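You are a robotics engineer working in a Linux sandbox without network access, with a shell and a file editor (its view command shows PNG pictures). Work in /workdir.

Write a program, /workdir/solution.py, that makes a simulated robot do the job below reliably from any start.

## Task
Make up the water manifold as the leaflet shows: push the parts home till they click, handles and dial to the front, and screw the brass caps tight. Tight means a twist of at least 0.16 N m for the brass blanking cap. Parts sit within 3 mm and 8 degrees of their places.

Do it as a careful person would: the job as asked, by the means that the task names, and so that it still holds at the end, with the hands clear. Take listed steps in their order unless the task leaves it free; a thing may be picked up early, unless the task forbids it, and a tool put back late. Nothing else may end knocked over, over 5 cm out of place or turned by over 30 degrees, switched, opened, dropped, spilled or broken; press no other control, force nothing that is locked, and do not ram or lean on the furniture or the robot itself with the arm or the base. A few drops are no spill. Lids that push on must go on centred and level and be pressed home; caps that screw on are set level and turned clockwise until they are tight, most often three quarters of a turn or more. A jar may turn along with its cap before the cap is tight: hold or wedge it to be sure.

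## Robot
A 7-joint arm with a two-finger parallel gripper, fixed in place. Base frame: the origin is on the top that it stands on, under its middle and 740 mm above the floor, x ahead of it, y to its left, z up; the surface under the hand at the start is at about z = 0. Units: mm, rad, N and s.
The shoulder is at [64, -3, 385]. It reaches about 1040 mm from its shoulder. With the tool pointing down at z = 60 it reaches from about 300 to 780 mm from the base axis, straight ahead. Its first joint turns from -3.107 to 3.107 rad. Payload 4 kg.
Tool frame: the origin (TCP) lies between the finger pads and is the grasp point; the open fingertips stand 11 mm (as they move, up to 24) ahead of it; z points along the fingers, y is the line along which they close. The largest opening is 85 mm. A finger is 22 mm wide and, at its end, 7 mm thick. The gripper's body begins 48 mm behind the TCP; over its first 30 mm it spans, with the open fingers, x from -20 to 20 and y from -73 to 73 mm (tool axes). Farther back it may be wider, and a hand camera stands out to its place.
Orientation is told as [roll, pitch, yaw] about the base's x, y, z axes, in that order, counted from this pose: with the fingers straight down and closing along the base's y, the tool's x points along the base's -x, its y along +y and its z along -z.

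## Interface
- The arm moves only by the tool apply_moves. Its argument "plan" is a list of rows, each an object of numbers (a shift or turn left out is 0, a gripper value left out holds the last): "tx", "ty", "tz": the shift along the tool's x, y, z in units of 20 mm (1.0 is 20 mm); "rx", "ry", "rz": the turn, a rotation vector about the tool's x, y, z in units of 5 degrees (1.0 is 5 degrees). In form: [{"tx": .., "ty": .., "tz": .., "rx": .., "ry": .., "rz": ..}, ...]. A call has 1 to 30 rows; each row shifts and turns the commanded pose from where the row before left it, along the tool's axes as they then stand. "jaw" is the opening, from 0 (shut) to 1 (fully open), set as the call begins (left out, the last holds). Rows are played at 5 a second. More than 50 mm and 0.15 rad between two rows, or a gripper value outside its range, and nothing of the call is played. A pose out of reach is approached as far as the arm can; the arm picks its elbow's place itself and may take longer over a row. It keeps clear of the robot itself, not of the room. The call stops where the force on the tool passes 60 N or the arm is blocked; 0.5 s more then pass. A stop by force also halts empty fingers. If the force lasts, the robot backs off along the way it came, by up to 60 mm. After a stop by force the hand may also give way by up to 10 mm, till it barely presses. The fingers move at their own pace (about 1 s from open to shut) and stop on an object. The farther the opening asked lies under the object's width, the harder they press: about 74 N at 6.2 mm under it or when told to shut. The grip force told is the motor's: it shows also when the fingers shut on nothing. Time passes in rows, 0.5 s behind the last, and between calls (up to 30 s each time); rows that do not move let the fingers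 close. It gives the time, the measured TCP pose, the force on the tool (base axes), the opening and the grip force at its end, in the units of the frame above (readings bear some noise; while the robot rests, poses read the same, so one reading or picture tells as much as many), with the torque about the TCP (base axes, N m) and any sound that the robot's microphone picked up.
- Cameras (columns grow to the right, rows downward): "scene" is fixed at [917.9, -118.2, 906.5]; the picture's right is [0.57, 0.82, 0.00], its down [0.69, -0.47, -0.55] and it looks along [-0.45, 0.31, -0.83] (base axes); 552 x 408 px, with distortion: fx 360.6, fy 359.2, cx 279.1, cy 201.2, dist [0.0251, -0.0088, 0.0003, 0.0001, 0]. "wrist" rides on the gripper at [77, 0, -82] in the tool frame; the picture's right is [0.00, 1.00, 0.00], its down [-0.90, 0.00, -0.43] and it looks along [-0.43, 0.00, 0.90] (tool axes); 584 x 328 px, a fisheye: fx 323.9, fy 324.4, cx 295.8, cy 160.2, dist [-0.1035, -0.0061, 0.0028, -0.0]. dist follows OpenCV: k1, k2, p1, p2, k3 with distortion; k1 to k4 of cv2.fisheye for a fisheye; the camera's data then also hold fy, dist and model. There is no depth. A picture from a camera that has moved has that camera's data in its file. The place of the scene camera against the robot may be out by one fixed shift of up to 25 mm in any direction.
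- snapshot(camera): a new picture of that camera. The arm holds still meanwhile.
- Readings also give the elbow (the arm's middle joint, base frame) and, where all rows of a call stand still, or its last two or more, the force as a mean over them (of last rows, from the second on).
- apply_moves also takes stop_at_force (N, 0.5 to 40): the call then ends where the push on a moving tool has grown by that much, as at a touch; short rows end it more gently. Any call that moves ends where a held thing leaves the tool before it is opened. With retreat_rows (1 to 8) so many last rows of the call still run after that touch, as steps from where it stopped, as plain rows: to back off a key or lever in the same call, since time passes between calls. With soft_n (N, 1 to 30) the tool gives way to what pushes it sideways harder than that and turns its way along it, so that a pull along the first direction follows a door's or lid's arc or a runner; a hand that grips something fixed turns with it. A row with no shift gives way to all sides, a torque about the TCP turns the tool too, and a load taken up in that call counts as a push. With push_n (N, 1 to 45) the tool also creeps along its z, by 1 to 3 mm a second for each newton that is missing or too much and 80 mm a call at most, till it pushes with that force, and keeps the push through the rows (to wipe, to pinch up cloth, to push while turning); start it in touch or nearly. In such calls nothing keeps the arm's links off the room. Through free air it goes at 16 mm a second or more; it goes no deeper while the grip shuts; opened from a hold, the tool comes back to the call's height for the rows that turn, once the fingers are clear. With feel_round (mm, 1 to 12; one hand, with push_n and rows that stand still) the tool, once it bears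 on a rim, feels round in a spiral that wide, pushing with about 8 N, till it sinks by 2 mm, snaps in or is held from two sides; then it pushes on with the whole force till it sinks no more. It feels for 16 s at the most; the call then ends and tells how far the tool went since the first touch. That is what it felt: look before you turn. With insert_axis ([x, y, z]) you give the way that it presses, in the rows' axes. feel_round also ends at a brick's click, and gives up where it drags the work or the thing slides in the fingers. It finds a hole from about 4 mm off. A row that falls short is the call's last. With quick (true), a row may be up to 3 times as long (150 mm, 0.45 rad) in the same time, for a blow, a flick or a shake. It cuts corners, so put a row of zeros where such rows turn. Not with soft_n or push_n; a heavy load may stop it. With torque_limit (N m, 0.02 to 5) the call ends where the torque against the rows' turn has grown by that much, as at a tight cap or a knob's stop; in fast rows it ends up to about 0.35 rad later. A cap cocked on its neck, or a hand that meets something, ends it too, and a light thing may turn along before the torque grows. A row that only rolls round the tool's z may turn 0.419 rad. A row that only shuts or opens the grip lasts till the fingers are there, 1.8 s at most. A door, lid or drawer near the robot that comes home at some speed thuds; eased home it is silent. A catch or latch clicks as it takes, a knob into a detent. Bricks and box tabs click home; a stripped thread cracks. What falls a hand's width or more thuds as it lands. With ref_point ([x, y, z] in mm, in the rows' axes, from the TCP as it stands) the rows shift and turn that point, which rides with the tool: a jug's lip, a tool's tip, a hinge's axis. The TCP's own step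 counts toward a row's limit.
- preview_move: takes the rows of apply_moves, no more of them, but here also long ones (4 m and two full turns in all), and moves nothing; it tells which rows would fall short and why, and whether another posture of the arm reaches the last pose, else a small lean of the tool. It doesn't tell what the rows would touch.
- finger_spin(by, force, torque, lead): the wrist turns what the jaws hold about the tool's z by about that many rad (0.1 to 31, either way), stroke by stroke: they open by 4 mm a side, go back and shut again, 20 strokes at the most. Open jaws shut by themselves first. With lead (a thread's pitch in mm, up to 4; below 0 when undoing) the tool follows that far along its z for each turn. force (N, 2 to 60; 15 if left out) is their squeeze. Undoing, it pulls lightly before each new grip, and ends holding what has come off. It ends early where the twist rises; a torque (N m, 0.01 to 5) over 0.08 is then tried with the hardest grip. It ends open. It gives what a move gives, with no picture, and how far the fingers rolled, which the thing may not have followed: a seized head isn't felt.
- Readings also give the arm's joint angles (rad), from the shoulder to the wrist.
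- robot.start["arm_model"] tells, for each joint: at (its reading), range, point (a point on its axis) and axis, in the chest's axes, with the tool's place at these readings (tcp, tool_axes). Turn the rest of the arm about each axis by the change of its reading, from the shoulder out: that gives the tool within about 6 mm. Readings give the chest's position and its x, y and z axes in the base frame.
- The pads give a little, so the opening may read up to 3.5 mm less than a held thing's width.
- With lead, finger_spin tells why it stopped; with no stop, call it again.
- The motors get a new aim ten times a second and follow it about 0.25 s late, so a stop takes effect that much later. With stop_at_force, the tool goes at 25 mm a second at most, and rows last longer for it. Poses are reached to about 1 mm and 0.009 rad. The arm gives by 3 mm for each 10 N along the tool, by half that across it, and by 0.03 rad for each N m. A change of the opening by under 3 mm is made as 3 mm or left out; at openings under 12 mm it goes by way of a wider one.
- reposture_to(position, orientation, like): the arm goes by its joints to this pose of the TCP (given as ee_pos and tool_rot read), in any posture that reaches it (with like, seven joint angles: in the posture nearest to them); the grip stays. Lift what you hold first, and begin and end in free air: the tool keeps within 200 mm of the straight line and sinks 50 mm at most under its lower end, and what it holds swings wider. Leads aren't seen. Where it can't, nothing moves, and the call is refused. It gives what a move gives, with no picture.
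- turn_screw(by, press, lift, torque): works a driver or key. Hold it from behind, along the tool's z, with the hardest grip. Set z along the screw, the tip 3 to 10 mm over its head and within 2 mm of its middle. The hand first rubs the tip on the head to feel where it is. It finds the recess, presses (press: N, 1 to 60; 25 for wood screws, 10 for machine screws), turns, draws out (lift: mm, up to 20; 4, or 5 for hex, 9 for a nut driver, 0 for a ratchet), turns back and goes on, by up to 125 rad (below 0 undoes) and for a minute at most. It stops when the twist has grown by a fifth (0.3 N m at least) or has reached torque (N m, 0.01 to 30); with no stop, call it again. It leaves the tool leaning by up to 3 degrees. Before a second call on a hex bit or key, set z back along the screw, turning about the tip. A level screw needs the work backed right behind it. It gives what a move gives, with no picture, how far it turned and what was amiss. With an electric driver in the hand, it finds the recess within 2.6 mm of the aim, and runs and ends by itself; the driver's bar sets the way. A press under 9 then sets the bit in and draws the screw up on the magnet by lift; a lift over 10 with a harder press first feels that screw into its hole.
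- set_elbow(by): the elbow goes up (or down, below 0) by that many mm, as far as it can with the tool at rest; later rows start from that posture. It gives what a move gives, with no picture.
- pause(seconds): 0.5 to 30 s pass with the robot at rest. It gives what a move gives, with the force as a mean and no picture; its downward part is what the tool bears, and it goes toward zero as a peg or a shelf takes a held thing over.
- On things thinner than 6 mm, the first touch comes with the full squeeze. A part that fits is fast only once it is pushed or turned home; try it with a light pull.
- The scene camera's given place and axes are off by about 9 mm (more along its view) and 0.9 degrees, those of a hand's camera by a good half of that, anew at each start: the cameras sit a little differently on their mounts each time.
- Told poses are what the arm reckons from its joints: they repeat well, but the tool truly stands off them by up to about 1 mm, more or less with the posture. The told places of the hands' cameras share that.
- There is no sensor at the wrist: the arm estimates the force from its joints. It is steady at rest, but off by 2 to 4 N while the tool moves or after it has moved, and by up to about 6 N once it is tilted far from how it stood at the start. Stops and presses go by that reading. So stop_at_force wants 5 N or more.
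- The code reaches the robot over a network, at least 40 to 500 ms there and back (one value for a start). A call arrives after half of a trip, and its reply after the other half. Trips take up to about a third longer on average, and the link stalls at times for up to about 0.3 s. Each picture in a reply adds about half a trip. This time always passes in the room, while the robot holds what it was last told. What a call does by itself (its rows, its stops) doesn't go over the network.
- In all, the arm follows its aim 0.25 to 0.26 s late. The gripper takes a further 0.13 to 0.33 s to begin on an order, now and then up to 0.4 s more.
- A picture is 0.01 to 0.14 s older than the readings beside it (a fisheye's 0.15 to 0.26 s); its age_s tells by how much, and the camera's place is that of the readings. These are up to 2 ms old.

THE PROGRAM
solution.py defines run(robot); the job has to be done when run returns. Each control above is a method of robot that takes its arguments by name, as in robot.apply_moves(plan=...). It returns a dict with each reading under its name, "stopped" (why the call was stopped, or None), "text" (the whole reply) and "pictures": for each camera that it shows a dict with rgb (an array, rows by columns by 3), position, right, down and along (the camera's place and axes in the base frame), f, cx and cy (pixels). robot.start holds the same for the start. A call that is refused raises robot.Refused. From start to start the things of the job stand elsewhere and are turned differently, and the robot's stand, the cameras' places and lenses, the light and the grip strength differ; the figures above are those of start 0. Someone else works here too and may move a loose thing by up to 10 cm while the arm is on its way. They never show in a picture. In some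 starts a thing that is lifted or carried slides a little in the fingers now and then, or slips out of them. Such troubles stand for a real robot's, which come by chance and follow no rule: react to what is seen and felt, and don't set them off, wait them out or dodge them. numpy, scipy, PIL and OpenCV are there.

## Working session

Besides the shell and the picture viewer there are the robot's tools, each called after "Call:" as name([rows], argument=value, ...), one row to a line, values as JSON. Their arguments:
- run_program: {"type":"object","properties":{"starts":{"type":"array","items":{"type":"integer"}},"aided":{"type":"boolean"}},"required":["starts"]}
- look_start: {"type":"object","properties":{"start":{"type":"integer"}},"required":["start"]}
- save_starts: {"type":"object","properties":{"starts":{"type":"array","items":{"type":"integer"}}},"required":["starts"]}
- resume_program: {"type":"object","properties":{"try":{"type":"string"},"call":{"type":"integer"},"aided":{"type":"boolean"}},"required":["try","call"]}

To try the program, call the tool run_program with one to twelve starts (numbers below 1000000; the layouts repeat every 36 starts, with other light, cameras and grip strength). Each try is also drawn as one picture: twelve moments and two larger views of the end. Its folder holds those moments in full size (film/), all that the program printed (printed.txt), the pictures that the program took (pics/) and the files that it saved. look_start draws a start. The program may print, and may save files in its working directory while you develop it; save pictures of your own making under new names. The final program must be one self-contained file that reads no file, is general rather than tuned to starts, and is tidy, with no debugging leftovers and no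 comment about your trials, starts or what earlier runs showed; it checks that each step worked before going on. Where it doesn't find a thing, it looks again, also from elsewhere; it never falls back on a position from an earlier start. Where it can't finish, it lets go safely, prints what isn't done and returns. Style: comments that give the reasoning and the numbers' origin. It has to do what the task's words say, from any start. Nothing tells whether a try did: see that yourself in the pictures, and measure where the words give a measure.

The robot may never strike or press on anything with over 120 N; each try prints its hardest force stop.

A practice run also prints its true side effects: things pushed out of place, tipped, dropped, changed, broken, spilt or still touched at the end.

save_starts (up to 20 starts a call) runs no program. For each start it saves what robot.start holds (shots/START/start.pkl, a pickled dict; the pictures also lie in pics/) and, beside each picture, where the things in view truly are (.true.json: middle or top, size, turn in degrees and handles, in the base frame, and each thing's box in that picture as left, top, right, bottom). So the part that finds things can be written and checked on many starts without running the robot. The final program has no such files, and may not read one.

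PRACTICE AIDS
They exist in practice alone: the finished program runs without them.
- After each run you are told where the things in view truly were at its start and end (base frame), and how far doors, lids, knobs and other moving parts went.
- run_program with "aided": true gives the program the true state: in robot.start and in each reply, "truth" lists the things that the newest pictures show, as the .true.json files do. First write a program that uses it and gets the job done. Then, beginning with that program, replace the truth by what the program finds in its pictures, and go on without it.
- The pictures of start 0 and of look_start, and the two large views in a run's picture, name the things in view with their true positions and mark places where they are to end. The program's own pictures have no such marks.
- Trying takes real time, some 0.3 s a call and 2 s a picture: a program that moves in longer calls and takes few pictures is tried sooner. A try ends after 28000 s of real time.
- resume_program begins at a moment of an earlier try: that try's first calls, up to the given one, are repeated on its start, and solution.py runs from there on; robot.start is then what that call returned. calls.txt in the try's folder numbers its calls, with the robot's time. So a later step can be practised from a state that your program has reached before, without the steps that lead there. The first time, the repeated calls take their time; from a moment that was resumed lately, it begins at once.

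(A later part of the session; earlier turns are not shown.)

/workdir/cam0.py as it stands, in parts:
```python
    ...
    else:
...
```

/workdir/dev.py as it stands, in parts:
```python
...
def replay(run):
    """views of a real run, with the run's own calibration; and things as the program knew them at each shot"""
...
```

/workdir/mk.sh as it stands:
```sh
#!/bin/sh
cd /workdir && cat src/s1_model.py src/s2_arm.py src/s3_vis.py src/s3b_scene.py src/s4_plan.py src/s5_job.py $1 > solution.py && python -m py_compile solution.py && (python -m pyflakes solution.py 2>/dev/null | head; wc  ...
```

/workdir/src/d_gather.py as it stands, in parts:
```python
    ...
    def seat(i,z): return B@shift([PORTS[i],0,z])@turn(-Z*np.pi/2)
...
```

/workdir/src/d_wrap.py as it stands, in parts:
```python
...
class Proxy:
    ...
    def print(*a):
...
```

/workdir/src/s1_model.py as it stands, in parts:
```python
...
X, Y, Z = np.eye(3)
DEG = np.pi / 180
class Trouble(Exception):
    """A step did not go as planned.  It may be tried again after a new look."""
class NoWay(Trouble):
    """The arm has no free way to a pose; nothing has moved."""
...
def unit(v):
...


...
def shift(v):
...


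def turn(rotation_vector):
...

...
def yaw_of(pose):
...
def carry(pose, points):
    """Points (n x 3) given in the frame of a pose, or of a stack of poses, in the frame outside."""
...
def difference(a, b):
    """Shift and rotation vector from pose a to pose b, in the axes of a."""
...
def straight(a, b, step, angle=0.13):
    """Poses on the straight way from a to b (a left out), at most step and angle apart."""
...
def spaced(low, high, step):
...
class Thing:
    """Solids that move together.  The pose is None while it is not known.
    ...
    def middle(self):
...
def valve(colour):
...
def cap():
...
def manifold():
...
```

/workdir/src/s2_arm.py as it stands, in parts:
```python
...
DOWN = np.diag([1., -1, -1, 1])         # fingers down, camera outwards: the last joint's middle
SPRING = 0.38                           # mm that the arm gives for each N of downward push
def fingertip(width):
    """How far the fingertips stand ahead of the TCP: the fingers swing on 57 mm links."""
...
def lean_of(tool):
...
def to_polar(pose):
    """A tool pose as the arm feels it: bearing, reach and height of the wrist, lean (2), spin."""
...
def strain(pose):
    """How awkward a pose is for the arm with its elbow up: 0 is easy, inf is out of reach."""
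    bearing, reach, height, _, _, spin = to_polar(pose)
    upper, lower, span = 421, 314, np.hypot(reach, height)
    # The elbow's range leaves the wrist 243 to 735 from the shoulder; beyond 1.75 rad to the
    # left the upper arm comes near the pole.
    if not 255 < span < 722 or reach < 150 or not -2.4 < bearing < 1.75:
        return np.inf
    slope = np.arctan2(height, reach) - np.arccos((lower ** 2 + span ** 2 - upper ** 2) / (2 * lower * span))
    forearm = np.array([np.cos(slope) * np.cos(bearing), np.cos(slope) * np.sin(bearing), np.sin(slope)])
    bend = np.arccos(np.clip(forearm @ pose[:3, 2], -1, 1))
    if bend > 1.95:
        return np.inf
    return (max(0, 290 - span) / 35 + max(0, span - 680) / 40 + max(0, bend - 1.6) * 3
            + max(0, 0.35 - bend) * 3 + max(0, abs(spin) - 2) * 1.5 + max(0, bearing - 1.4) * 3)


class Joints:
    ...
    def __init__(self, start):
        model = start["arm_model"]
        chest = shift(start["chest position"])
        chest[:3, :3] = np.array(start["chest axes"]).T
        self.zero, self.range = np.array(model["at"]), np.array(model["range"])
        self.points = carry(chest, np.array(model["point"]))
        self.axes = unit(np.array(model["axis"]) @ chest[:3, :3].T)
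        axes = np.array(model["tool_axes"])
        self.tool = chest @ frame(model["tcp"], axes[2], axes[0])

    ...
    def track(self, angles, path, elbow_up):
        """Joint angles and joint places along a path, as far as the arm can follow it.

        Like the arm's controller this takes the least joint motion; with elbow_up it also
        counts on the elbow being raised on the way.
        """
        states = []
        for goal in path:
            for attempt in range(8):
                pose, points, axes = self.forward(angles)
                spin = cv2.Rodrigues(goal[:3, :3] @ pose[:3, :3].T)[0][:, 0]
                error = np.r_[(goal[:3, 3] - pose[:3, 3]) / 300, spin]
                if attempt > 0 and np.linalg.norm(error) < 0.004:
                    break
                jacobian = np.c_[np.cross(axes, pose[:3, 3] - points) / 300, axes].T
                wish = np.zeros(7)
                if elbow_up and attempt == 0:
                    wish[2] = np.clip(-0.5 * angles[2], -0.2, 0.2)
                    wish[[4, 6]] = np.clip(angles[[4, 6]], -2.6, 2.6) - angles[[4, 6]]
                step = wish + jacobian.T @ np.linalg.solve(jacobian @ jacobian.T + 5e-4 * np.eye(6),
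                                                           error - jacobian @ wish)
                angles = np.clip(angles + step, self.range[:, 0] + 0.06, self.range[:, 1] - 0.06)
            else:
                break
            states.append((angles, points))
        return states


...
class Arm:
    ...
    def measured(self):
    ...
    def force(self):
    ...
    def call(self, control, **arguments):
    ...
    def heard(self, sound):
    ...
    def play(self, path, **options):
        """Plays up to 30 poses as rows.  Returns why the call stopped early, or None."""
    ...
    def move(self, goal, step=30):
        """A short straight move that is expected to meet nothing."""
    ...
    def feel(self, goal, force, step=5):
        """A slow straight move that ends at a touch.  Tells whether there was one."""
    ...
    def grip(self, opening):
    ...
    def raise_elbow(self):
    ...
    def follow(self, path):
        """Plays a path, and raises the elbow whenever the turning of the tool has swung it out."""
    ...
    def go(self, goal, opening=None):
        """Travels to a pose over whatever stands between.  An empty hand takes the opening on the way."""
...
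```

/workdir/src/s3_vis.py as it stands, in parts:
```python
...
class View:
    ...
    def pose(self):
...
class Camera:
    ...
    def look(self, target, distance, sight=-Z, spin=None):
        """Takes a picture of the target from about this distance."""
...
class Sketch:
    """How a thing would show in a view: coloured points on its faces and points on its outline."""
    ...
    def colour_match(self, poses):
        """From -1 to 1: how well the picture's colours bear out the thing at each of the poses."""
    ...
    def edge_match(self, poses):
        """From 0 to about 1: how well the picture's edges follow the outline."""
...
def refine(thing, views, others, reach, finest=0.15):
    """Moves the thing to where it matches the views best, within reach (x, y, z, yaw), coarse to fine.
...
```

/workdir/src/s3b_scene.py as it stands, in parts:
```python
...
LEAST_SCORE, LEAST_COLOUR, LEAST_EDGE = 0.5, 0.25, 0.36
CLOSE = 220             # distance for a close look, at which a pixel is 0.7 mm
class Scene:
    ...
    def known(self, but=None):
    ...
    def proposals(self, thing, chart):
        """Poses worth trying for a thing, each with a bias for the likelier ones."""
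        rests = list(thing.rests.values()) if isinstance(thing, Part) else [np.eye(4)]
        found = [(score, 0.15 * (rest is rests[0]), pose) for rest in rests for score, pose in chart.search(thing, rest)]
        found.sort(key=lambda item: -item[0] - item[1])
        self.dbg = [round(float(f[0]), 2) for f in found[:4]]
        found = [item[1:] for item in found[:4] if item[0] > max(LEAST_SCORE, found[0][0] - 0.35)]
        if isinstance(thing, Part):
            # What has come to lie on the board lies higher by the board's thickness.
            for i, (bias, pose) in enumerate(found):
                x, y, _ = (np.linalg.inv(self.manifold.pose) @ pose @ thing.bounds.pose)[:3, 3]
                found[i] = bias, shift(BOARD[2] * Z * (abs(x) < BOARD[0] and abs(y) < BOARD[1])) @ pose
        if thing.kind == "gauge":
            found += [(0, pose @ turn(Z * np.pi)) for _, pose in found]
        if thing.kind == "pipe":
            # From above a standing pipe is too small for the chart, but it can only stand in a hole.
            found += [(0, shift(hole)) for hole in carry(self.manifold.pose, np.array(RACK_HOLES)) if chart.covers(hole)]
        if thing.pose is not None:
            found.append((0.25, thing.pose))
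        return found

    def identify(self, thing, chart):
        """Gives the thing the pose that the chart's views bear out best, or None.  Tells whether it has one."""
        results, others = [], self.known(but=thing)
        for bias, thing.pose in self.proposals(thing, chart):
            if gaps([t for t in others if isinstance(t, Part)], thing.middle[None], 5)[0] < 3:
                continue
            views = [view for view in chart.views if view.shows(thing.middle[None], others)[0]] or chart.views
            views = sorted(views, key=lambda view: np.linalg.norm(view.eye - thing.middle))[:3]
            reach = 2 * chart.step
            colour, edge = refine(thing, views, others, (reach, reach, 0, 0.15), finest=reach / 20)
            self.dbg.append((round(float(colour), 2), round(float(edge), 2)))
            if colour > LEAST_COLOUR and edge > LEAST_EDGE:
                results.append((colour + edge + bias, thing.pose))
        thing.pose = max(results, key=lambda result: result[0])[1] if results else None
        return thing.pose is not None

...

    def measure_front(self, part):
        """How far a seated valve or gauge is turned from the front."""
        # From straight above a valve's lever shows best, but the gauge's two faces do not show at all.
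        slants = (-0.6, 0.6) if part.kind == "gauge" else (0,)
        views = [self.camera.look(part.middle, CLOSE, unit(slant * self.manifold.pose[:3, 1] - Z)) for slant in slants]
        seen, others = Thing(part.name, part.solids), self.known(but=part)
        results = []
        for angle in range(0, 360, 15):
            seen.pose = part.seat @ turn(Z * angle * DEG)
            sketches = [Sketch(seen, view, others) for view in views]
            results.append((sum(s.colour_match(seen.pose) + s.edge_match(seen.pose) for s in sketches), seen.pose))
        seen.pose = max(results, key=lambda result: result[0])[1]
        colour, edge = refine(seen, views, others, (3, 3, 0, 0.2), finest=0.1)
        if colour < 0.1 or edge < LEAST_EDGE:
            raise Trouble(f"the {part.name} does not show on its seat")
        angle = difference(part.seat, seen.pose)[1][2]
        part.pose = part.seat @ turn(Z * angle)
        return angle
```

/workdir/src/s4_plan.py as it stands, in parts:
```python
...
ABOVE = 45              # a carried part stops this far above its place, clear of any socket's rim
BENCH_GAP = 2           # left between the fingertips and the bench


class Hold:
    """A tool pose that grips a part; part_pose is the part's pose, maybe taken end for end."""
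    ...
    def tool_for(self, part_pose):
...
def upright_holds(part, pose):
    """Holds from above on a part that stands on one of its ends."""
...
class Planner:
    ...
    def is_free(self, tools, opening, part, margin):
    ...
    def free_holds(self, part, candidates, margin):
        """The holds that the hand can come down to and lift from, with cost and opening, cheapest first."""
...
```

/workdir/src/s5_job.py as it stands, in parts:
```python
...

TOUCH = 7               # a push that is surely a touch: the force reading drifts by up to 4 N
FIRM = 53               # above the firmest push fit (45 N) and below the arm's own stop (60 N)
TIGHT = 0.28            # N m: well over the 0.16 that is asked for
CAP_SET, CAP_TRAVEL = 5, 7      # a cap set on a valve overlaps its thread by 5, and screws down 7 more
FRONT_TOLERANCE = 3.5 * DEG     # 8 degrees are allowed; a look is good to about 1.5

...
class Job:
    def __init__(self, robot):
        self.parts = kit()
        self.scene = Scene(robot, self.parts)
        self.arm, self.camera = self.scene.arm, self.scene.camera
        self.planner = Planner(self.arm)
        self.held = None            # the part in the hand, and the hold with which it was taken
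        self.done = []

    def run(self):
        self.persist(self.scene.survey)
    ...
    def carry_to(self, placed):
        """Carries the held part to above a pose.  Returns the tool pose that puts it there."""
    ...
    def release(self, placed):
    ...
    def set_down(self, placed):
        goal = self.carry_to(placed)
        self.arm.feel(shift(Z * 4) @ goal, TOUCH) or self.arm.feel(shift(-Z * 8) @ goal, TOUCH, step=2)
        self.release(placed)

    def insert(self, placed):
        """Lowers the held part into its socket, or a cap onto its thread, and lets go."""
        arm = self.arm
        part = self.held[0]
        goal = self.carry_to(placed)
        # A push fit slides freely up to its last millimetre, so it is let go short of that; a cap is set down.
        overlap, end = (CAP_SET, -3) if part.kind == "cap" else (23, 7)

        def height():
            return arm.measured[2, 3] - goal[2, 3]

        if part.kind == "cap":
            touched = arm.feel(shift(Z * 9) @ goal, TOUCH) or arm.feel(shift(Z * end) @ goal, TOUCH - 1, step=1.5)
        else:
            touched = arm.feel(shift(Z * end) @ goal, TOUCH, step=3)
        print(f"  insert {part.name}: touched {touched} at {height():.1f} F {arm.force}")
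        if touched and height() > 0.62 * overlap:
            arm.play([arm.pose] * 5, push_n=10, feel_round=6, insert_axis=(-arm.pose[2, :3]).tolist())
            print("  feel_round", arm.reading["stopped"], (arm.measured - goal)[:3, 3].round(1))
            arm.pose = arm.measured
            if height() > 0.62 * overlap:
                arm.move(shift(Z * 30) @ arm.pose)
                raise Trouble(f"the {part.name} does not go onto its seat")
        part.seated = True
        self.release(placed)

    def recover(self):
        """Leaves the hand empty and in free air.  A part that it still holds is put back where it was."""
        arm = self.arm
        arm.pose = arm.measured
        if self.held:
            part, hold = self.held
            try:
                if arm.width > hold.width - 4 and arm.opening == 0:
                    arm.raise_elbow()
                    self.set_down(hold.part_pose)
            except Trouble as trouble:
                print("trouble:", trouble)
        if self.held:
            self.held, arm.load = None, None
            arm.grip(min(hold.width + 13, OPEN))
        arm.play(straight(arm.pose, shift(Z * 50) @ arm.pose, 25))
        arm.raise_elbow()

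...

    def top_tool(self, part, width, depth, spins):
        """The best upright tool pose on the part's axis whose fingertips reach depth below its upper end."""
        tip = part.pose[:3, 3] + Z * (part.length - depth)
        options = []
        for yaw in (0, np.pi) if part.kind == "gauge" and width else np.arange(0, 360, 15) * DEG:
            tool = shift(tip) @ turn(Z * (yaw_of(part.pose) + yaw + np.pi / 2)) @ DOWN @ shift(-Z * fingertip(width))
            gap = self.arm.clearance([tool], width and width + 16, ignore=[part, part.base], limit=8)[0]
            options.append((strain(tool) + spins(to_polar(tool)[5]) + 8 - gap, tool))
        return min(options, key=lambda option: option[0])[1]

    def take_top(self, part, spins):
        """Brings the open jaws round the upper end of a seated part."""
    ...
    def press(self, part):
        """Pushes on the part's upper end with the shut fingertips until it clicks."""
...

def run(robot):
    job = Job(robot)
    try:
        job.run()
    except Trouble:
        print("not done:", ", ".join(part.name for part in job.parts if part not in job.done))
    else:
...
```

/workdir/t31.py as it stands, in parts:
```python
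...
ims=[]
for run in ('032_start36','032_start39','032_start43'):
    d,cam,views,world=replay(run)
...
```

```bash
cd /workdir && export OMP_NUM_THREADS=1 OPENBLAS_NUM_THREADS=1
python - <<'EOF'
s=open('src/s3b_scene.py').read()
old=s[s.index("    def measure_front(self, part):"):]
new='''    def measure_front(self, part):
        """How far a seated valve or gauge is turned from the front.  One that is not there counts as lost."""
        # From straight above a valve's lever shows best, but the gauge's two faces do not show at all.
        for slants in ((-0.6, 0.6), (-0.9, 0, 0.9)) if part.kind == "gauge" else ((0,), (-0.5, 0.5)):
            views = [self.camera.look(part.middle, CLOSE, unit(s * self.manifold.pose[:3, 1] - Z)) for s in slants]
            mark, body = Thing("mark", part.solids[-2:]), Thing("body", part.solids[:-2], part.seat)
            others, results = self.known(but=part) + [body], []
            for angle in range(0, 360, 12):
                mark.pose = part.seat @ turn(Z * angle * DEG)
                sketches = [Sketch(mark, view, others) for view in views]
                results.append((sum(s.colour_match(mark.pose) + s.edge_match(mark.pose) for s in sketches), mark.pose))
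            mark.pose = max(results, key=lambda result: result[0])[1]
            colour, edge = refine(mark, views, others, (4, 4, 0, 0.3), finest=0.05)
            angle = difference(part.seat, mark.pose)[1][2]
            print(f"  front {part.name}: {angle / DEG:.1f} colour {colour:.2f} edge {edge:.2f}")
            if colour > LEAST_COLOUR and edge > LEAST_EDGE:
                part.pose = part.seat @ turn(Z * angle)
                return angle
        part.pose, part.seated = None, False
        raise Trouble(f"the {part.name} does not show on its seat")
'''
s=s.replace(old,new)
s=s.replace("        self.dbg = [round(float(f[0]), 2) for f in found[:4]]\n","").replace("            self.dbg.append((round(float(colour), 2), round(float(edge), 2)))\n","")
open('src/s3b_scene.py','w').write(s)
EOF
cat > t32.py <<'EOF'
from dev import *
for run,tr in (('032_start36',-6),('032_start39',-10),('032_start43',-3)):
    d,cam,views,world=replay(run)
    for i in [k for k,v in enumerate(views) if 'measure_front' in v.label][:3]:
        W=world(i); p=W[8]; p.pose=p.seat; others=W[:8]
        out=[]
        for n in (1,2):
            lever=Thing('lever',p.solids[-n:],p.pose); body=Thing('body',p.solids[:-n],p.pose)
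            r=refine(lever,[views[i]],others+[body],(4,4,0,.3),finest=.05); out+=[r,round(difference(p.seat,lever.pose)[1][2]/DEG,1)]
        print(tr,*out)
EOF
python t32.py
```

```text
-6 [0.91 0.88] -6.3 [0.86 0.86] -6.0
-6 [0.91 0.88] -6.0 [0.85 0.85] -6.0
-6 [0.91 0.88] -6.0 [0.86 0.85] -6.2
-10 [0.91 0.84] -10.2 [0.85 0.77] -9.8
-10 [0.91 0.86] -10.2 [0.84 0.78] -10.2
-10 [0.91 0.81] -9.5 [0.85 0.75] -9.8
-3 [0.9  0.92] -2.4 [0.89 0.8 ] -2.6
-3 [0.9 0.9] -2.7 [0.9  0.79] -2.7
-3 [0.91 0.92] -2.4 [0.9 0.8] -2.7
```

```bash
cd /workdir && python - <<'EOF'
s=open('src/s2_arm.py').read()
s=s.replace("if not 255 < span < 722","if not 246 < span < 722")
s=s.replace("    return (max(0, 290 - span) / 35 + max(0, span - 680) / 40 + max(0, bend - 1.6) * 3\n            + max(0, 0.35 - bend) * 3",
            "    return (max(0, 290 - span) / 35 + max(0, 265 - span) / 4 + max(0, span - 680) / 40 + max(0, bend - 1.6) * 3\n            + max(0, 0.35 - bend) * 3")
s=s.replace("""        self.zero, self.range = np.array(model["at"]), np.array(model["range"])
""","""        self.zero = np.array(model["at"])
        # The joints keep a little short of their ends; the elbow's last bit is needed close to the robot.
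        self.range = np.array(model["range"]) + np.outer([0.06, 0.06, 0.06, 0.005, 0.06, 0.06, 0.06], [1, -1])
""")
s=s.replace("angles = np.clip(angles + step, self.range[:, 0] + 0.06, self.range[:, 1] - 0.06)","angles = np.clip(angles + step, *self.range.T)")
open('src/s2_arm.py','w').write(s)

s=open('src/s4_plan.py').read()
s+='''
    def pressing(self, part):
        """The tool pose in which the shut fingertips rest on a seated part's upper end."""
        top, options = carry(part.pose, part.length * Z[None])[0], []
        # Close to the robot the hand has to lean.  It then pushes with the long outer edge of one
        # fingertip, and that edge has to lie across the gauge's round head.
        for yaw in (90, 270) if part.kind == "gauge" else range(0, 360, 15):
            for lean in np.arange(-30, 31, 10) * DEG:
                tool = (shift(top) @ turn(Z * (yaw_of(part.pose) + yaw * DEG)) @ DOWN @ turn(X * lean)
                        @ shift([0, -7 * np.sign(lean), -fingertip(0)]))
                spin = to_polar(tool)[5]
                cost = max(self.cost(tool), strain(shift(-Z * FIRM * SPRING) @ tool)) + 4 * abs(lean)
                options.append((cost + 0.3 * abs(spin) + 0.3 * abs(spin - to_polar(self.arm.pose)[5]), tool))
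        for cost, tool in sorted(options, key=lambda option: option[0]):
            if cost < np.inf and self.is_free([tool, shift(Z * 30) @ tool], 0, part, 5):
                return tool
        raise NoWay(f"the hand cannot get on top of the {part.name}")

    def turning(self, part, angle):
        """A hold on a seated part, and the tool poses that turn it by the angle, or by as much of it as they can."""
        holds = [h for h in upright_holds(part, part.pose) if lean_of(h.tool) < 31 * DEG]
        holds = self.free_holds(part, holds, 4)
        for share in (1, 0.5, 0.25):
            steps = np.sign(angle) * spaced(0, abs(share * angle), 0.12)[1:]
            # Seen from above the tool's spin runs clockwise.
            for hold in sorted(holds, key=lambda h: h.cost + abs(to_polar(h.tool)[5] - share * angle / 2)):
                path = [hold.tool_for(part.pose @ turn(Z * step)) for step in steps]
                if (abs(to_polar(hold.tool)[5] - share * angle) < 2.6 and max(map(strain, path)) < np.inf
                        and self.is_free(path, hold.opening, part, 4)):
                    return hold, path
        raise NoWay(f"the hand cannot turn the {part.name}")

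    def screwing(self, part):
        """An upright hold on a cap.  The wrist makes its longest strokes when they begin 1.2 rad before its middle."""
        holds = [h for h in upright_holds(part, part.pose) if lean_of(h.tool) < DEG]
        holds = self.free_holds(part, holds, 4)
        if not holds:
            raise NoWay("the hand cannot get on top of the cap")
        return min(holds, key=lambda hold: abs(to_polar(hold.tool)[5] + 1.2))
'''
s=s.replace('''BENCH_GAP = 2           # left between the fingertips and the bench
''','''BENCH_GAP = 2           # left between the fingertips and the bench
TOUCH = 7               # a push that is surely a touch: the force reading drifts by up to 4 N
FIRM = 54               # above the firmest push fit (45 N) and below the arm's own stop (60 N)
''')
open('src/s4_plan.py','w').write(s)

s=open('src/s5_job.py').read()
s=s.replace('''TOUCH = 7               # a push that is surely a touch: the force reading drifts by up to 4 N
FIRM = 53               # above the firmest push fit (45 N) and below the arm's own stop (60 N)
''','')
s=s.replace("FRONT_TOLERANCE = 3.5 * DEG     # 8 degrees are allowed; a look is good to about 1.5","FRONT_TOLERANCE = 4 * DEG       # 8 degrees are allowed; a look is good to about 1")
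old=s[s.index("    def top_tool("):s.index("def run(robot):")]
new='''    def take_top(self, part, hold):
        """Brings the open jaws round the upper end of a seated part."""
        self.planner.tried.append(hold.tool)
        self.arm.go(shift(Z * (part.top_hold[1] + 15)) @ hold.tool, hold.opening)
        if self.arm.feel(hold.tool, TOUCH + 2):
            raise Trouble(f"the hand met something at the {part.name}")

    def leave_top(self, part):
        self.arm.move(shift(Z * (part.top_hold[1] + 15)) @ self.arm.pose)

    def secure(self, part, top):
        """Turns a seated part to the front and presses it home, both by way of the part on top (or itself)."""
        if part.has_front:
            self.turn_to_front(part, top)
        self.press(top)
        if part.has_front and abs(self.scene.measure_front(part)) > 1.5 * FRONT_TOLERANCE:
            raise Trouble(f"the {part.name} has turned under the push")

    def turn_to_front(self, part, top):
        arm = self.arm
        for _ in range(6):
            error = self.scene.measure_front(part)
            if abs(error) < FRONT_TOLERANCE:
                return
            hold, path = self.planner.turning(top, -error)
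            self.take_top(top, hold)
            arm.grip(hold.width - 4)
            print("  width", arm.width)
            arm.follow(path)
            arm.grip(hold.opening)
            self.leave_top(top)
        raise Trouble(f"the {part.name} does not turn to the front")

    def touch(self, part):
        """Sets the shut fingertips on a seated part.  Returns the tool pose at which they should have met it."""
        arm = self.arm
        tool = self.planner.pressing(part)
        self.planner.tried.append(tool)
        arm.go(shift(Z * 32) @ tool, 0)
        if not (arm.feel(shift(Z * 6) @ tool, TOUCH) or arm.feel(shift(-Z * 9) @ tool, TOUCH, step=2)):
            part.pose, part.seated = None, False
            raise Trouble(f"the {part.name} is not on its seat")
        return tool

    def press(self, part):
        """Pushes on the part's upper end until it clicks.  Where a joint has come apart, it pushes its hardest."""
        arm = self.arm
        tool = self.touch(part)
        idle, log = arm.force, []
        in_doubt = arm.heard("pop") or part.place[0] in self.doubtful
        while (in_doubt or not arm.heard("snap")) and arm.force[2] < FIRM - 2:
            height = arm.measured[2, 3] - tool[2, 3]
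            if not -4 < height < 12 or arm.pose[2, 3] < tool[2, 3] - 35:
                break
            # The arm gives sideways under a push; following the side force keeps the push straight.
            step = min(9, FIRM - arm.force[2]) * SPRING
            aside = ((arm.force - idle) * [0.08, 0.08, 0]).clip(-0.7, 0.7)
            if arm.play([shift(aside - Z * step) @ arm.pose] * 2):
                break
            log.append(f"{arm.measured[2, 3] - tool[2, 3]:.1f}/{arm.force.round().astype(int).tolist()}")
        height, clicked = arm.measured[2, 3] - tool[2, 3], arm.heard("snap")
        print(f"  press {part.name}: lean {lean_of(tool) / DEG:.0f}", log[:1], log[-2:], (arm.measured - tool)[:2, 3].round(1), arm.sounds)
        arm.move(shift(Z * 32) @ tool, step=12)
        if abs(height) > 3.5:
            raise Trouble(f"the {part.name} stands {height:.0f} mm off its height")
        if not clicked and not in_doubt:
            self.doubtful.add(part.place[0])
            raise Trouble(f"the {part.name} has not clicked")
        arm.sounds.clear()

    def spin(self, cap):
        """Turns a cap that sits on its valve.  Tells whether the twist rose to TIGHT."""
        arm = self.arm
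        self.take_top(cap, self.planner.screwing(cap))
        arm.raise_elbow()
        # From where it is set down a cap takes 22 rad; the rest is a margin.
        for _ in range(4):
            height = arm.measured[2, 3]
            stopped = arm.call("finger_spin", by=8, force=15, torque=TIGHT, lead=2) or ""
            arm.pose, arm.opening = arm.measured, arm.width
            cap.pose[2, 3] = max(cap.pose[2, 3] + arm.measured[2, 3] - height, cap.seat[2, 3] - CAP_TRAVEL)
            print(f"  spin {arm.reading['fingers rolled']} dz {arm.measured[2, 3] - height:.1f} F {arm.force} {stopped} {arm.sounds}")
            if stopped or arm.heard("pop"):
                break
        arm.grip(cap.top_hold[0] + 16)
        self.leave_top(cap)
        if "hold nothing" in stopped:
            cap.pose, cap.seated = None, False
            raise Trouble("the cap is not on its valve")
        return "torque asked for" in stopped

    def screw(self, cap):
        """Screws a cap tight.  Its valve may come loose meanwhile; it is then turned back and pressed home again."""
        for _ in range(5):
            if self.arm.heard("pop"):
                self.secure(cap.base, cap)
            tight = self.spin(cap)
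            if abs(self.scene.measure_front(cap.base)) > 1.5 * FRONT_TOLERANCE:
                self.arm.sounds.append("pop")
            if tight and not self.arm.heard("pop"):
                break
        else:
            raise Trouble("the cap does not get tight")
        # The twist also rises at a cap that is cocked on its thread, but that one stands higher.
        tool = self.touch(cap)
        cap.pose[2, 3] += self.arm.measured[2, 3] - tool[2, 3]
        self.arm.move(shift(Z * 32) @ tool, step=12)
        print(f"  cap height {cap.pose[2, 3] - cap.seat[2, 3]:.1f}")
        if cap.pose[2, 3] > cap.seat[2, 3] - CAP_TRAVEL + 3:
            raise Trouble("the cap is stuck high on its thread")


'''
s=s.replace(old,new)
s=s.replace("        self.done = []\n","        self.done = []\n        self.doubtful = set()       # the ports on which a click has failed to come\n")
s=s.replace("        goal = self.carry_to(placed)\n        # A push fit","        goal = self.carry_to(placed)\n        arm.sounds.clear()\n        # A push fit")
s=s.replace("        part.seated = True\n        self.release(placed)","        part.seated = True\n        self.release(placed.copy())")
s=s.replace("        arm.play(straight(arm.pose, shift(Z * 50) @ arm.pose, 25))\n","        if arm.pose[2, 3] < 280:\n            arm.play(straight(arm.pose, shift(Z * 50) @ arm.pose, 25))\n")
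open('src/s5_job.py','w').write(s)
EOF
./mk.sh src/d_wrap.py; cat > lg.sh <<'EOF'
#!/bin/sh
# the program's own prints of runs
for d in /workdir/runs/$1*; do echo "== $d"; grep -a '^>>' $d/log.txt | cut -c4-${2:-170}; done
EOF
chmod +x lg.sh
```

```text
1815 solution.py
```

Call:
run_program(starts=[36,38,39,43,46,50])

```text
start 36: the program ran to its end; ended at 1653 s after 761 calls; force stops 0; side effects: none; picture: runs/033_start36/film.png
truly, at the start (base frame, mm): long copper pipe middle [80.0, 298.0, 54.0], turned 0.0 degrees; short copper pipe middle [224.0, 298.0, 39.0], turned 0.0 degrees; long copper pipe middle [128.0, 298.0, 54.0], turned 0.0 degrees; short copper pipe middle [176.0, 298.0, 39.0], turned 0.0 degrees; blue service valve middle [865.0, 140.0, 14.0], turned 128.0 degrees; red service valve middle [595.0, 397.0, 14.0], turned 78.0 degrees; green service valve middle [640.0, 94.0, 14.0], turned 176.0 degrees; brass blanking cap middle [621.0, 214.0, 9.0], turned 72.0 degrees; brass blanking cap middle [715.0, 202.0, 9.0], turned -107.0 degrees; brass blanking cap middle [736.0, 292.0, 9.0], turned -119.0 degrees; straight coupler middle [315.0, 359.0, 13.0], turned 130.0 degrees; test gauge middle [179.0, 182.0, 12.0], turned -95.0 degrees; manifold leaflet middle [322.0, 519.0, 133.0], turned -7.0 degrees
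truly, at the end (base frame, mm): long copper pipe middle [321.0, 213.0, 97.0], turned -50.0 degrees; short copper pipe middle [519.0, 213.0, 82.0], turned -36.0 degrees; long copper pipe middle [453.0, 213.0, 97.0], turned -54.0 degrees; blue service valve middle [321.0, 206.0, 153.0], turned 0.0 degrees; red service valve middle [385.0, 206.0, 123.0], turned -18.0 degrees; green service valve middle [453.0, 206.0, 153.0], turned 0.0 degrees; brass blanking cap middle [621.0, 214.0, 9.0], turned 72.0 degrees; brass blanking cap middle [715.0, 202.0, 9.0], turned -107.0 degrees; brass blanking cap middle [387.0, 213.0, 161.0], turned 155.0 degrees; straight coupler middle [519.0, 213.0, 117.0], turned 91.0 degrees; test gauge middle [179.0, 182.0, 12.0], turned -95.0 degrees; manifold leaflet middle [322.0, 519.0, 133.0], turned -7.0 degrees
#378 trouble: the red valve does not turn to the front
#448 trouble: the red valve does not turn to the front
#517 trouble: the red valve does not turn to the front
#586 trouble: the red valve does not turn to the front
#656 trouble: the red valve does not turn to the front
#726 trouble: the red valve does not turn to the front
#759 trouble: out of reach
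#761 not done: cap, cap, cap, gauge

start 38: the program ran to its end; ended at 1620 s after 655 calls; force stops 0; side effects: none; picture: runs/033_start38/film.png
truly, at the start (base frame, mm): long copper pipe middle [298.0, 620.0, 54.0], turned -90.0 degrees; short copper pipe middle [298.0, 476.0, 39.0], turned -90.0 degrees; long copper pipe middle [298.0, 572.0, 54.0], turned -90.0 degrees; short copper pipe middle [298.0, 524.0, 39.0], turned -90.0 degrees; blue service valve middle [42.0, 351.0, 14.0], turned -177.0 degrees; red service valve middle [390.0, -199.0, 14.0], turned -84.0 degrees; green service valve middle [417.0, 80.0, 14.0], turned 122.0 degrees; brass blanking cap middle [242.0, 75.0, 9.0], turned -67.0 degrees; brass blanking cap middle [200.0, -87.0, 9.0], turned -124.0 degrees; brass blanking cap middle [361.0, -120.0, 9.0], turned 114.0 degrees; straight coupler middle [363.0, 267.0, 13.0], turned 151.0 degrees; test gauge middle [360.0, 453.0, 12.0], turned -12.0 degrees; manifold leaflet middle [533.0, 357.0, 133.0], turned -97.0 degrees
truly, at the end (base frame, mm): long copper pipe middle [213.0, 247.0, 97.0], turned -90.0 degrees; long copper pipe middle [213.0, 379.0, 97.0], turned -99.0 degrees; blue service valve middle [207.0, 379.0, 153.0], turned -90.0 degrees; red service valve middle [206.0, 313.0, 123.0], turned -89.0 degrees; green service valve middle [206.0, 247.0, 153.0], turned -90.0 degrees; brass blanking cap middle [213.0, 379.0, 190.0], turned -75.0 degrees; brass blanking cap middle [200.0, -87.0, 9.0], turned -124.0 degrees; brass blanking cap middle [213.0, 313.0, 154.0], turned 22.0 degrees; straight coupler middle [213.0, 181.0, 117.0], turned -3.0 degrees; test gauge middle [360.0, 453.0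, 12.0], turned -12.0 degrees; manifold leaflet middle [533.0, 357.0, 133.0], turned -97.0 degrees
#325 trouble: the jaws closed to 0 mm, which is not the coupler
#512 trouble: the cap stands -4 mm off its height
#532 trouble: the cap stands -4 mm off its height
#545 trouble: the cap stands -4 mm off its height
#560 trouble: the cap stands -4 mm off its height
#572 trouble: the cap stands -4 mm off its height
#588 trouble: the cap stands -4 mm off its height
#653 trouble: the cap is not on its seat
#655 not done: cap, cap, gauge

start 39: the program ran to its end; ended at 2984 s after 937 calls; force stops 0; side effects: none; picture: runs/033_start39/film.png
truly, at the start (base frame, mm): long copper pipe middle [770.0, 152.0, 54.0], turned -180.0 degrees; short copper pipe middle [626.0, 152.0, 39.0], turned -180.0 degrees; long copper pipe middle [722.0, 152.0, 54.0], turned -180.0 degrees; short copper pipe middle [674.0, 152.0, 39.0], turned -180.0 degrees; blue service valve middle [407.0, 405.0, 14.0], turned 66.0 degrees; red service valve middle [40.0, 293.0, 14.0], turned 2.0 degrees; green service valve middle [329.0, 473.0, 14.0], turned -89.0 degrees; brass blanking cap middle [203.0, 198.0, 9.0], turned 98.0 degrees; brass blanking cap middle [163.0, 86.0, 9.0], turned -49.0 degrees; brass blanking cap middle [174.0, 302.0, 9.0], turned -164.0 degrees; straight coupler middle [554.0, 372.0, 13.0], turned 46.0 degrees; test gauge middle [612.0, 94.0, 12.0], turned -104.0 degrees; manifold leaflet middle [396.0, -83.0, 133.0], turned 173.0 degrees
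truly, at the end (base frame, mm): long copper pipe middle [529.0, 237.0, 97.0], turned -169.0 degrees; long copper pipe middle [397.0, 237.0, 97.0], turned -155.0 degrees; blue service valve middle [529.0, 244.0, 153.0], turned -180.0 degrees; red service valve middle [463.0, 244.0, 123.0], turned -180.0 degrees; green service valve middle [397.0, 244.0, 153.0], turned 179.0 degrees; brass blanking cap middle [203.0, 198.0, 9.0], turned 98.0 degrees; brass blanking cap middle [463.0, 237.0, 158.0], turned 86.0 degrees; brass blanking cap middle [174.0, 302.0, 9.0], turned -164.0 degrees; straight coupler middle [331.0, 237.0, 117.0], turned 126.0 degrees; test gauge middle [612.0, 94.0, 12.0], turned -104.0 degrees; manifold leaflet middle [396.0, -83.0, 133.0], turned 173.0 degrees
#247 trouble: the way is out of reach
#266 trouble: stopped in row 6: the held thing left the tool; the commanded pose is now the measured one
#647 trouble: the cap does not get tight
#829 trouble: the cap stands -4 mm off its height
#846 trouble: the cap stands -4 mm off its height
#866 trouble: the cap stands -4 mm off its height
#887 trouble: the cap stands -4 mm off its height
#907 trouble: the cap stands -4 mm off its height
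#935 trouble: the cap stands -4 mm off its height
#937 not done: cap, cap, cap, gauge

start 43: the program ran to its end; ended at 247 s after 130 calls; force stops 0; side effects: none; picture: runs/033_start43/film.png
truly, at the start (base frame, mm): long copper pipe middle [80.0, 298.0, 54.0], turned 0.0 degrees; short copper pipe middle [224.0, 298.0, 39.0], turned 0.0 degrees; long copper pipe middle [128.0, 298.0, 54.0], turned 0.0 degrees; short copper pipe middle [176.0, 298.0, 39.0], turned 0.0 degrees; blue service valve middle [389.0, 84.0, 14.0], turned 102.0 degrees; red service valve middle [575.0, 131.0, 14.0], turned -107.0 degrees; green service valve middle [499.0, 55.0, 14.0], turned -1.0 degrees; brass blanking cap middle [607.0, 338.0, 9.0], turned -166.0 degrees; brass blanking cap middle [782.0, 285.0, 9.0], turned 27.0 degrees; brass blanking cap middle [802.0, 161.0, 9.0], turned 66.0 degrees; straight coupler middle [260.0, 140.0, 13.0], turned 71.0 degrees; test gauge middle [357.0, 337.0, 12.0], turned 26.0 degrees; manifold leaflet middle [385.0, 520.0, 133.0], turned 0.0 degrees
truly, at the end (base frame, mm): long copper pipe middle [330.0, 283.0, 8.0], turned 91.0 degrees; short copper pipe middle [224.0, 298.0, 39.0], turned 0.0 degrees; long copper pipe middle [321.0, 213.0, 97.0], turned -37.0 degrees; short copper pipe middle [387.0, 213.0, 82.0], turned -30.0 degrees; blue service valve middle [389.0, 84.0, 14.0], turned 102.0 degrees; red service valve middle [575.0, 131.0, 14.0], turned -107.0 degrees; green service valve middle [499.0, 55.0, 14.0], turned -1.0 degrees; brass blanking cap middle [607.0, 338.0, 9.0], turned -166.0 degrees; brass blanking cap middle [782.0, 285.0, 9.0], turned 27.0 degrees; brass blanking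 cap middle [802.0, 161.0, 9.0], turned 66.0 degrees; straight coupler middle [260.0, 140.0, 13.0], turned 71.0 degrees; test gauge middle [358.0, 337.0, 12.0], turned 26.0 degrees; manifold leaflet middle [385.0, 520.0, 133.0], turned 0.0 degrees
#87 trouble: stopped in row 13: the held thing left the tool; the commanded pose is now the measured one
#103 trouble: the hand finds no hold on the long pipe
#108 trouble: the hand finds no hold on the long pipe
#113 trouble: the hand finds no hold on the long pipe
#118 trouble: the hand finds no hold on the long pipe
#123 trouble: the hand finds no hold on the long pipe
#128 trouble: the hand finds no hold on the long pipe
#130 not done: long pipe, short pipe, blue valve, red valve, green valve, coupler, cap, cap, cap, gauge

start 46: the program ran to its end; ended at 4826 s after 1289 calls; force stops 0; side effects: none; picture: runs/033_start46/film.png
truly, at the start (base frame, mm): long copper pipe middle [649.0, 228.0, 54.0], turned -135.0 degrees; short copper pipe middle [547.0, 126.0, 39.0], turned -135.0 degrees; long copper pipe middle [615.0, 194.0, 54.0], turned -135.0 degrees; short copper pipe middle [581.0, 160.0, 39.0], turned -135.0 degrees; blue service valve middle [219.0, -350.0, 14.0], turned -103.0 degrees; red service valve middle [-83.0, -185.0, 14.0], turned -155.0 degrees; green service valve middle [410.0, -20.0, 14.0], turned -132.0 degrees; brass blanking cap middle [209.0, -133.0, 9.0], turned -180.0 degrees; brass blanking cap middle [299.0, -208.0, 9.0], turned -126.0 degrees; straight coupler middle [534.0, 36.0, 13.0], turned -95.0 degrees; test gauge middle [745.0, 84.0, 12.0], turned 108.0 degrees; manifold leaflet middle [529.0, -227.0, 133.0], turned -128.0 degrees
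truly, at the end (base frame, mm): long copper pipe middle [325.0, 24.0, 97.0], turned -158.0 degrees; long copper pipe middle [419.0, 117.0, 97.0], turned -147.0 degrees; blue service valve middle [414.0, 122.0, 153.0], turned -134.0 degrees; red service valve middle [367.0, 75.0, 123.0], turned -134.0 degrees; green service valve middle [320.0, 29.0, 153.0], turned -134.0 degrees; brass blanking cap middle [209.0, -133.0, 9.0], turned -180.0 degrees; brass blanking cap middle [372.0, 70.0, 154.0], turned 143.0 degrees; brass blanking cap middle [6.0, -245.0, 9.0], turned 145.0 degrees; straight coupler middle [279.0, -23.0, 117.0], turned -63.0 degrees; test gauge middle [745.0, 84.0, 12.0], turned 108.0 degrees; manifold leaflet middle [529.0, -227.0, 133.0], turned -128.0 degrees
#328 trouble: no place from which to look
#399 trouble: the red valve does not turn to the front
#527 trouble: no place from which to look
#740 trouble: the cap does not get tight
#958 trouble: the cap does not get tight
#1178 trouble: the cap does not get tight
#1287 trouble: the cap stands -4 mm off its height
#1289 not done: cap, cap, cap, gauge

start 50: the program ran to its end; ended at 1364 s after 552 calls; force stops 0; side effects: none; picture: runs/033_start50/film.png
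truly, at the start (base frame, mm): long copper pipe middle [197.0, 225.0, 54.0], turned -45.0 degrees; short copper pipe middle [298.0, 123.0, 39.0], turned -45.0 degrees; long copper pipe middle [230.0, 191.0, 54.0], turned -45.0 degrees; short copper pipe middle [264.0, 157.0, 39.0], turned -45.0 degrees; blue service valve middle [496.0, -337.0, 14.0], turned 75.0 degrees; red service valve middle [587.0, -387.0, 14.0], turned -93.0 degrees; green service valve middle [553.0, -90.0, 14.0], turned -98.0 degrees; brass blanking cap middle [608.0, -140.0, 9.0], turned -42.0 degrees; brass blanking cap middle [673.0, -224.0, 9.0], turned -43.0 degrees; brass blanking cap middle [817.0, -348.0, 9.0], turned 64.0 degrees; straight coupler middle [256.0, -137.0, 13.0], turned 102.0 degrees; test gauge middle [275.0, 310.0, 12.0], turned 16.0 degrees; manifold leaflet middle [593.0, 176.0, 133.0], turned -35.0 degrees
truly, at the end (base frame, mm): long copper pipe middle [400.0, -99.0, 97.0], turned -110.0 degrees; blue service valve middle [302.0, -10.0, 153.0], turned -44.0 degrees; red service valve middle [349.0, -57.0, 123.0], turned -46.0 degrees; green service valve middle [395.0, -104.0, 153.0], turned -45.0 degrees; brass blanking cap middle [147.0, 73.0, 9.0], turned -77.0 degrees; brass blanking cap middle [354.0, -52.0, 154.0], turned 142.0 degrees; brass blanking cap middle [817.0, -348.0, 9.0], turned 64.0 degrees; straight coupler middle [447.0, -146.0, 117.0], turned -104.0 degrees; test gauge middle [275.0, 310.0, 12.0], turned 16.0 degrees; manifold leaflet middle [593.0, 176.0, 133.0], turned -35.0 degrees
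#165 trouble: the way is out of reach
#170 trouble: the way is out of reach
#236 trouble: the way is out of reach
#241 trouble: the way is out of reach
#246 trouble: the way is out of reach
#396 trouble: the cap is not on its valve
#422 trouble: the cap does not go onto its seat
#446 trouble: the cap does not go onto its seat
#472 trouble: the cap does not go onto its seat
#496 trouble: the cap does not go onto its seat
#520 trouble: the cap does not go onto its seat
#544 trouble: the cap does not go onto its seat
#552 not done: cap, cap, gauge
```

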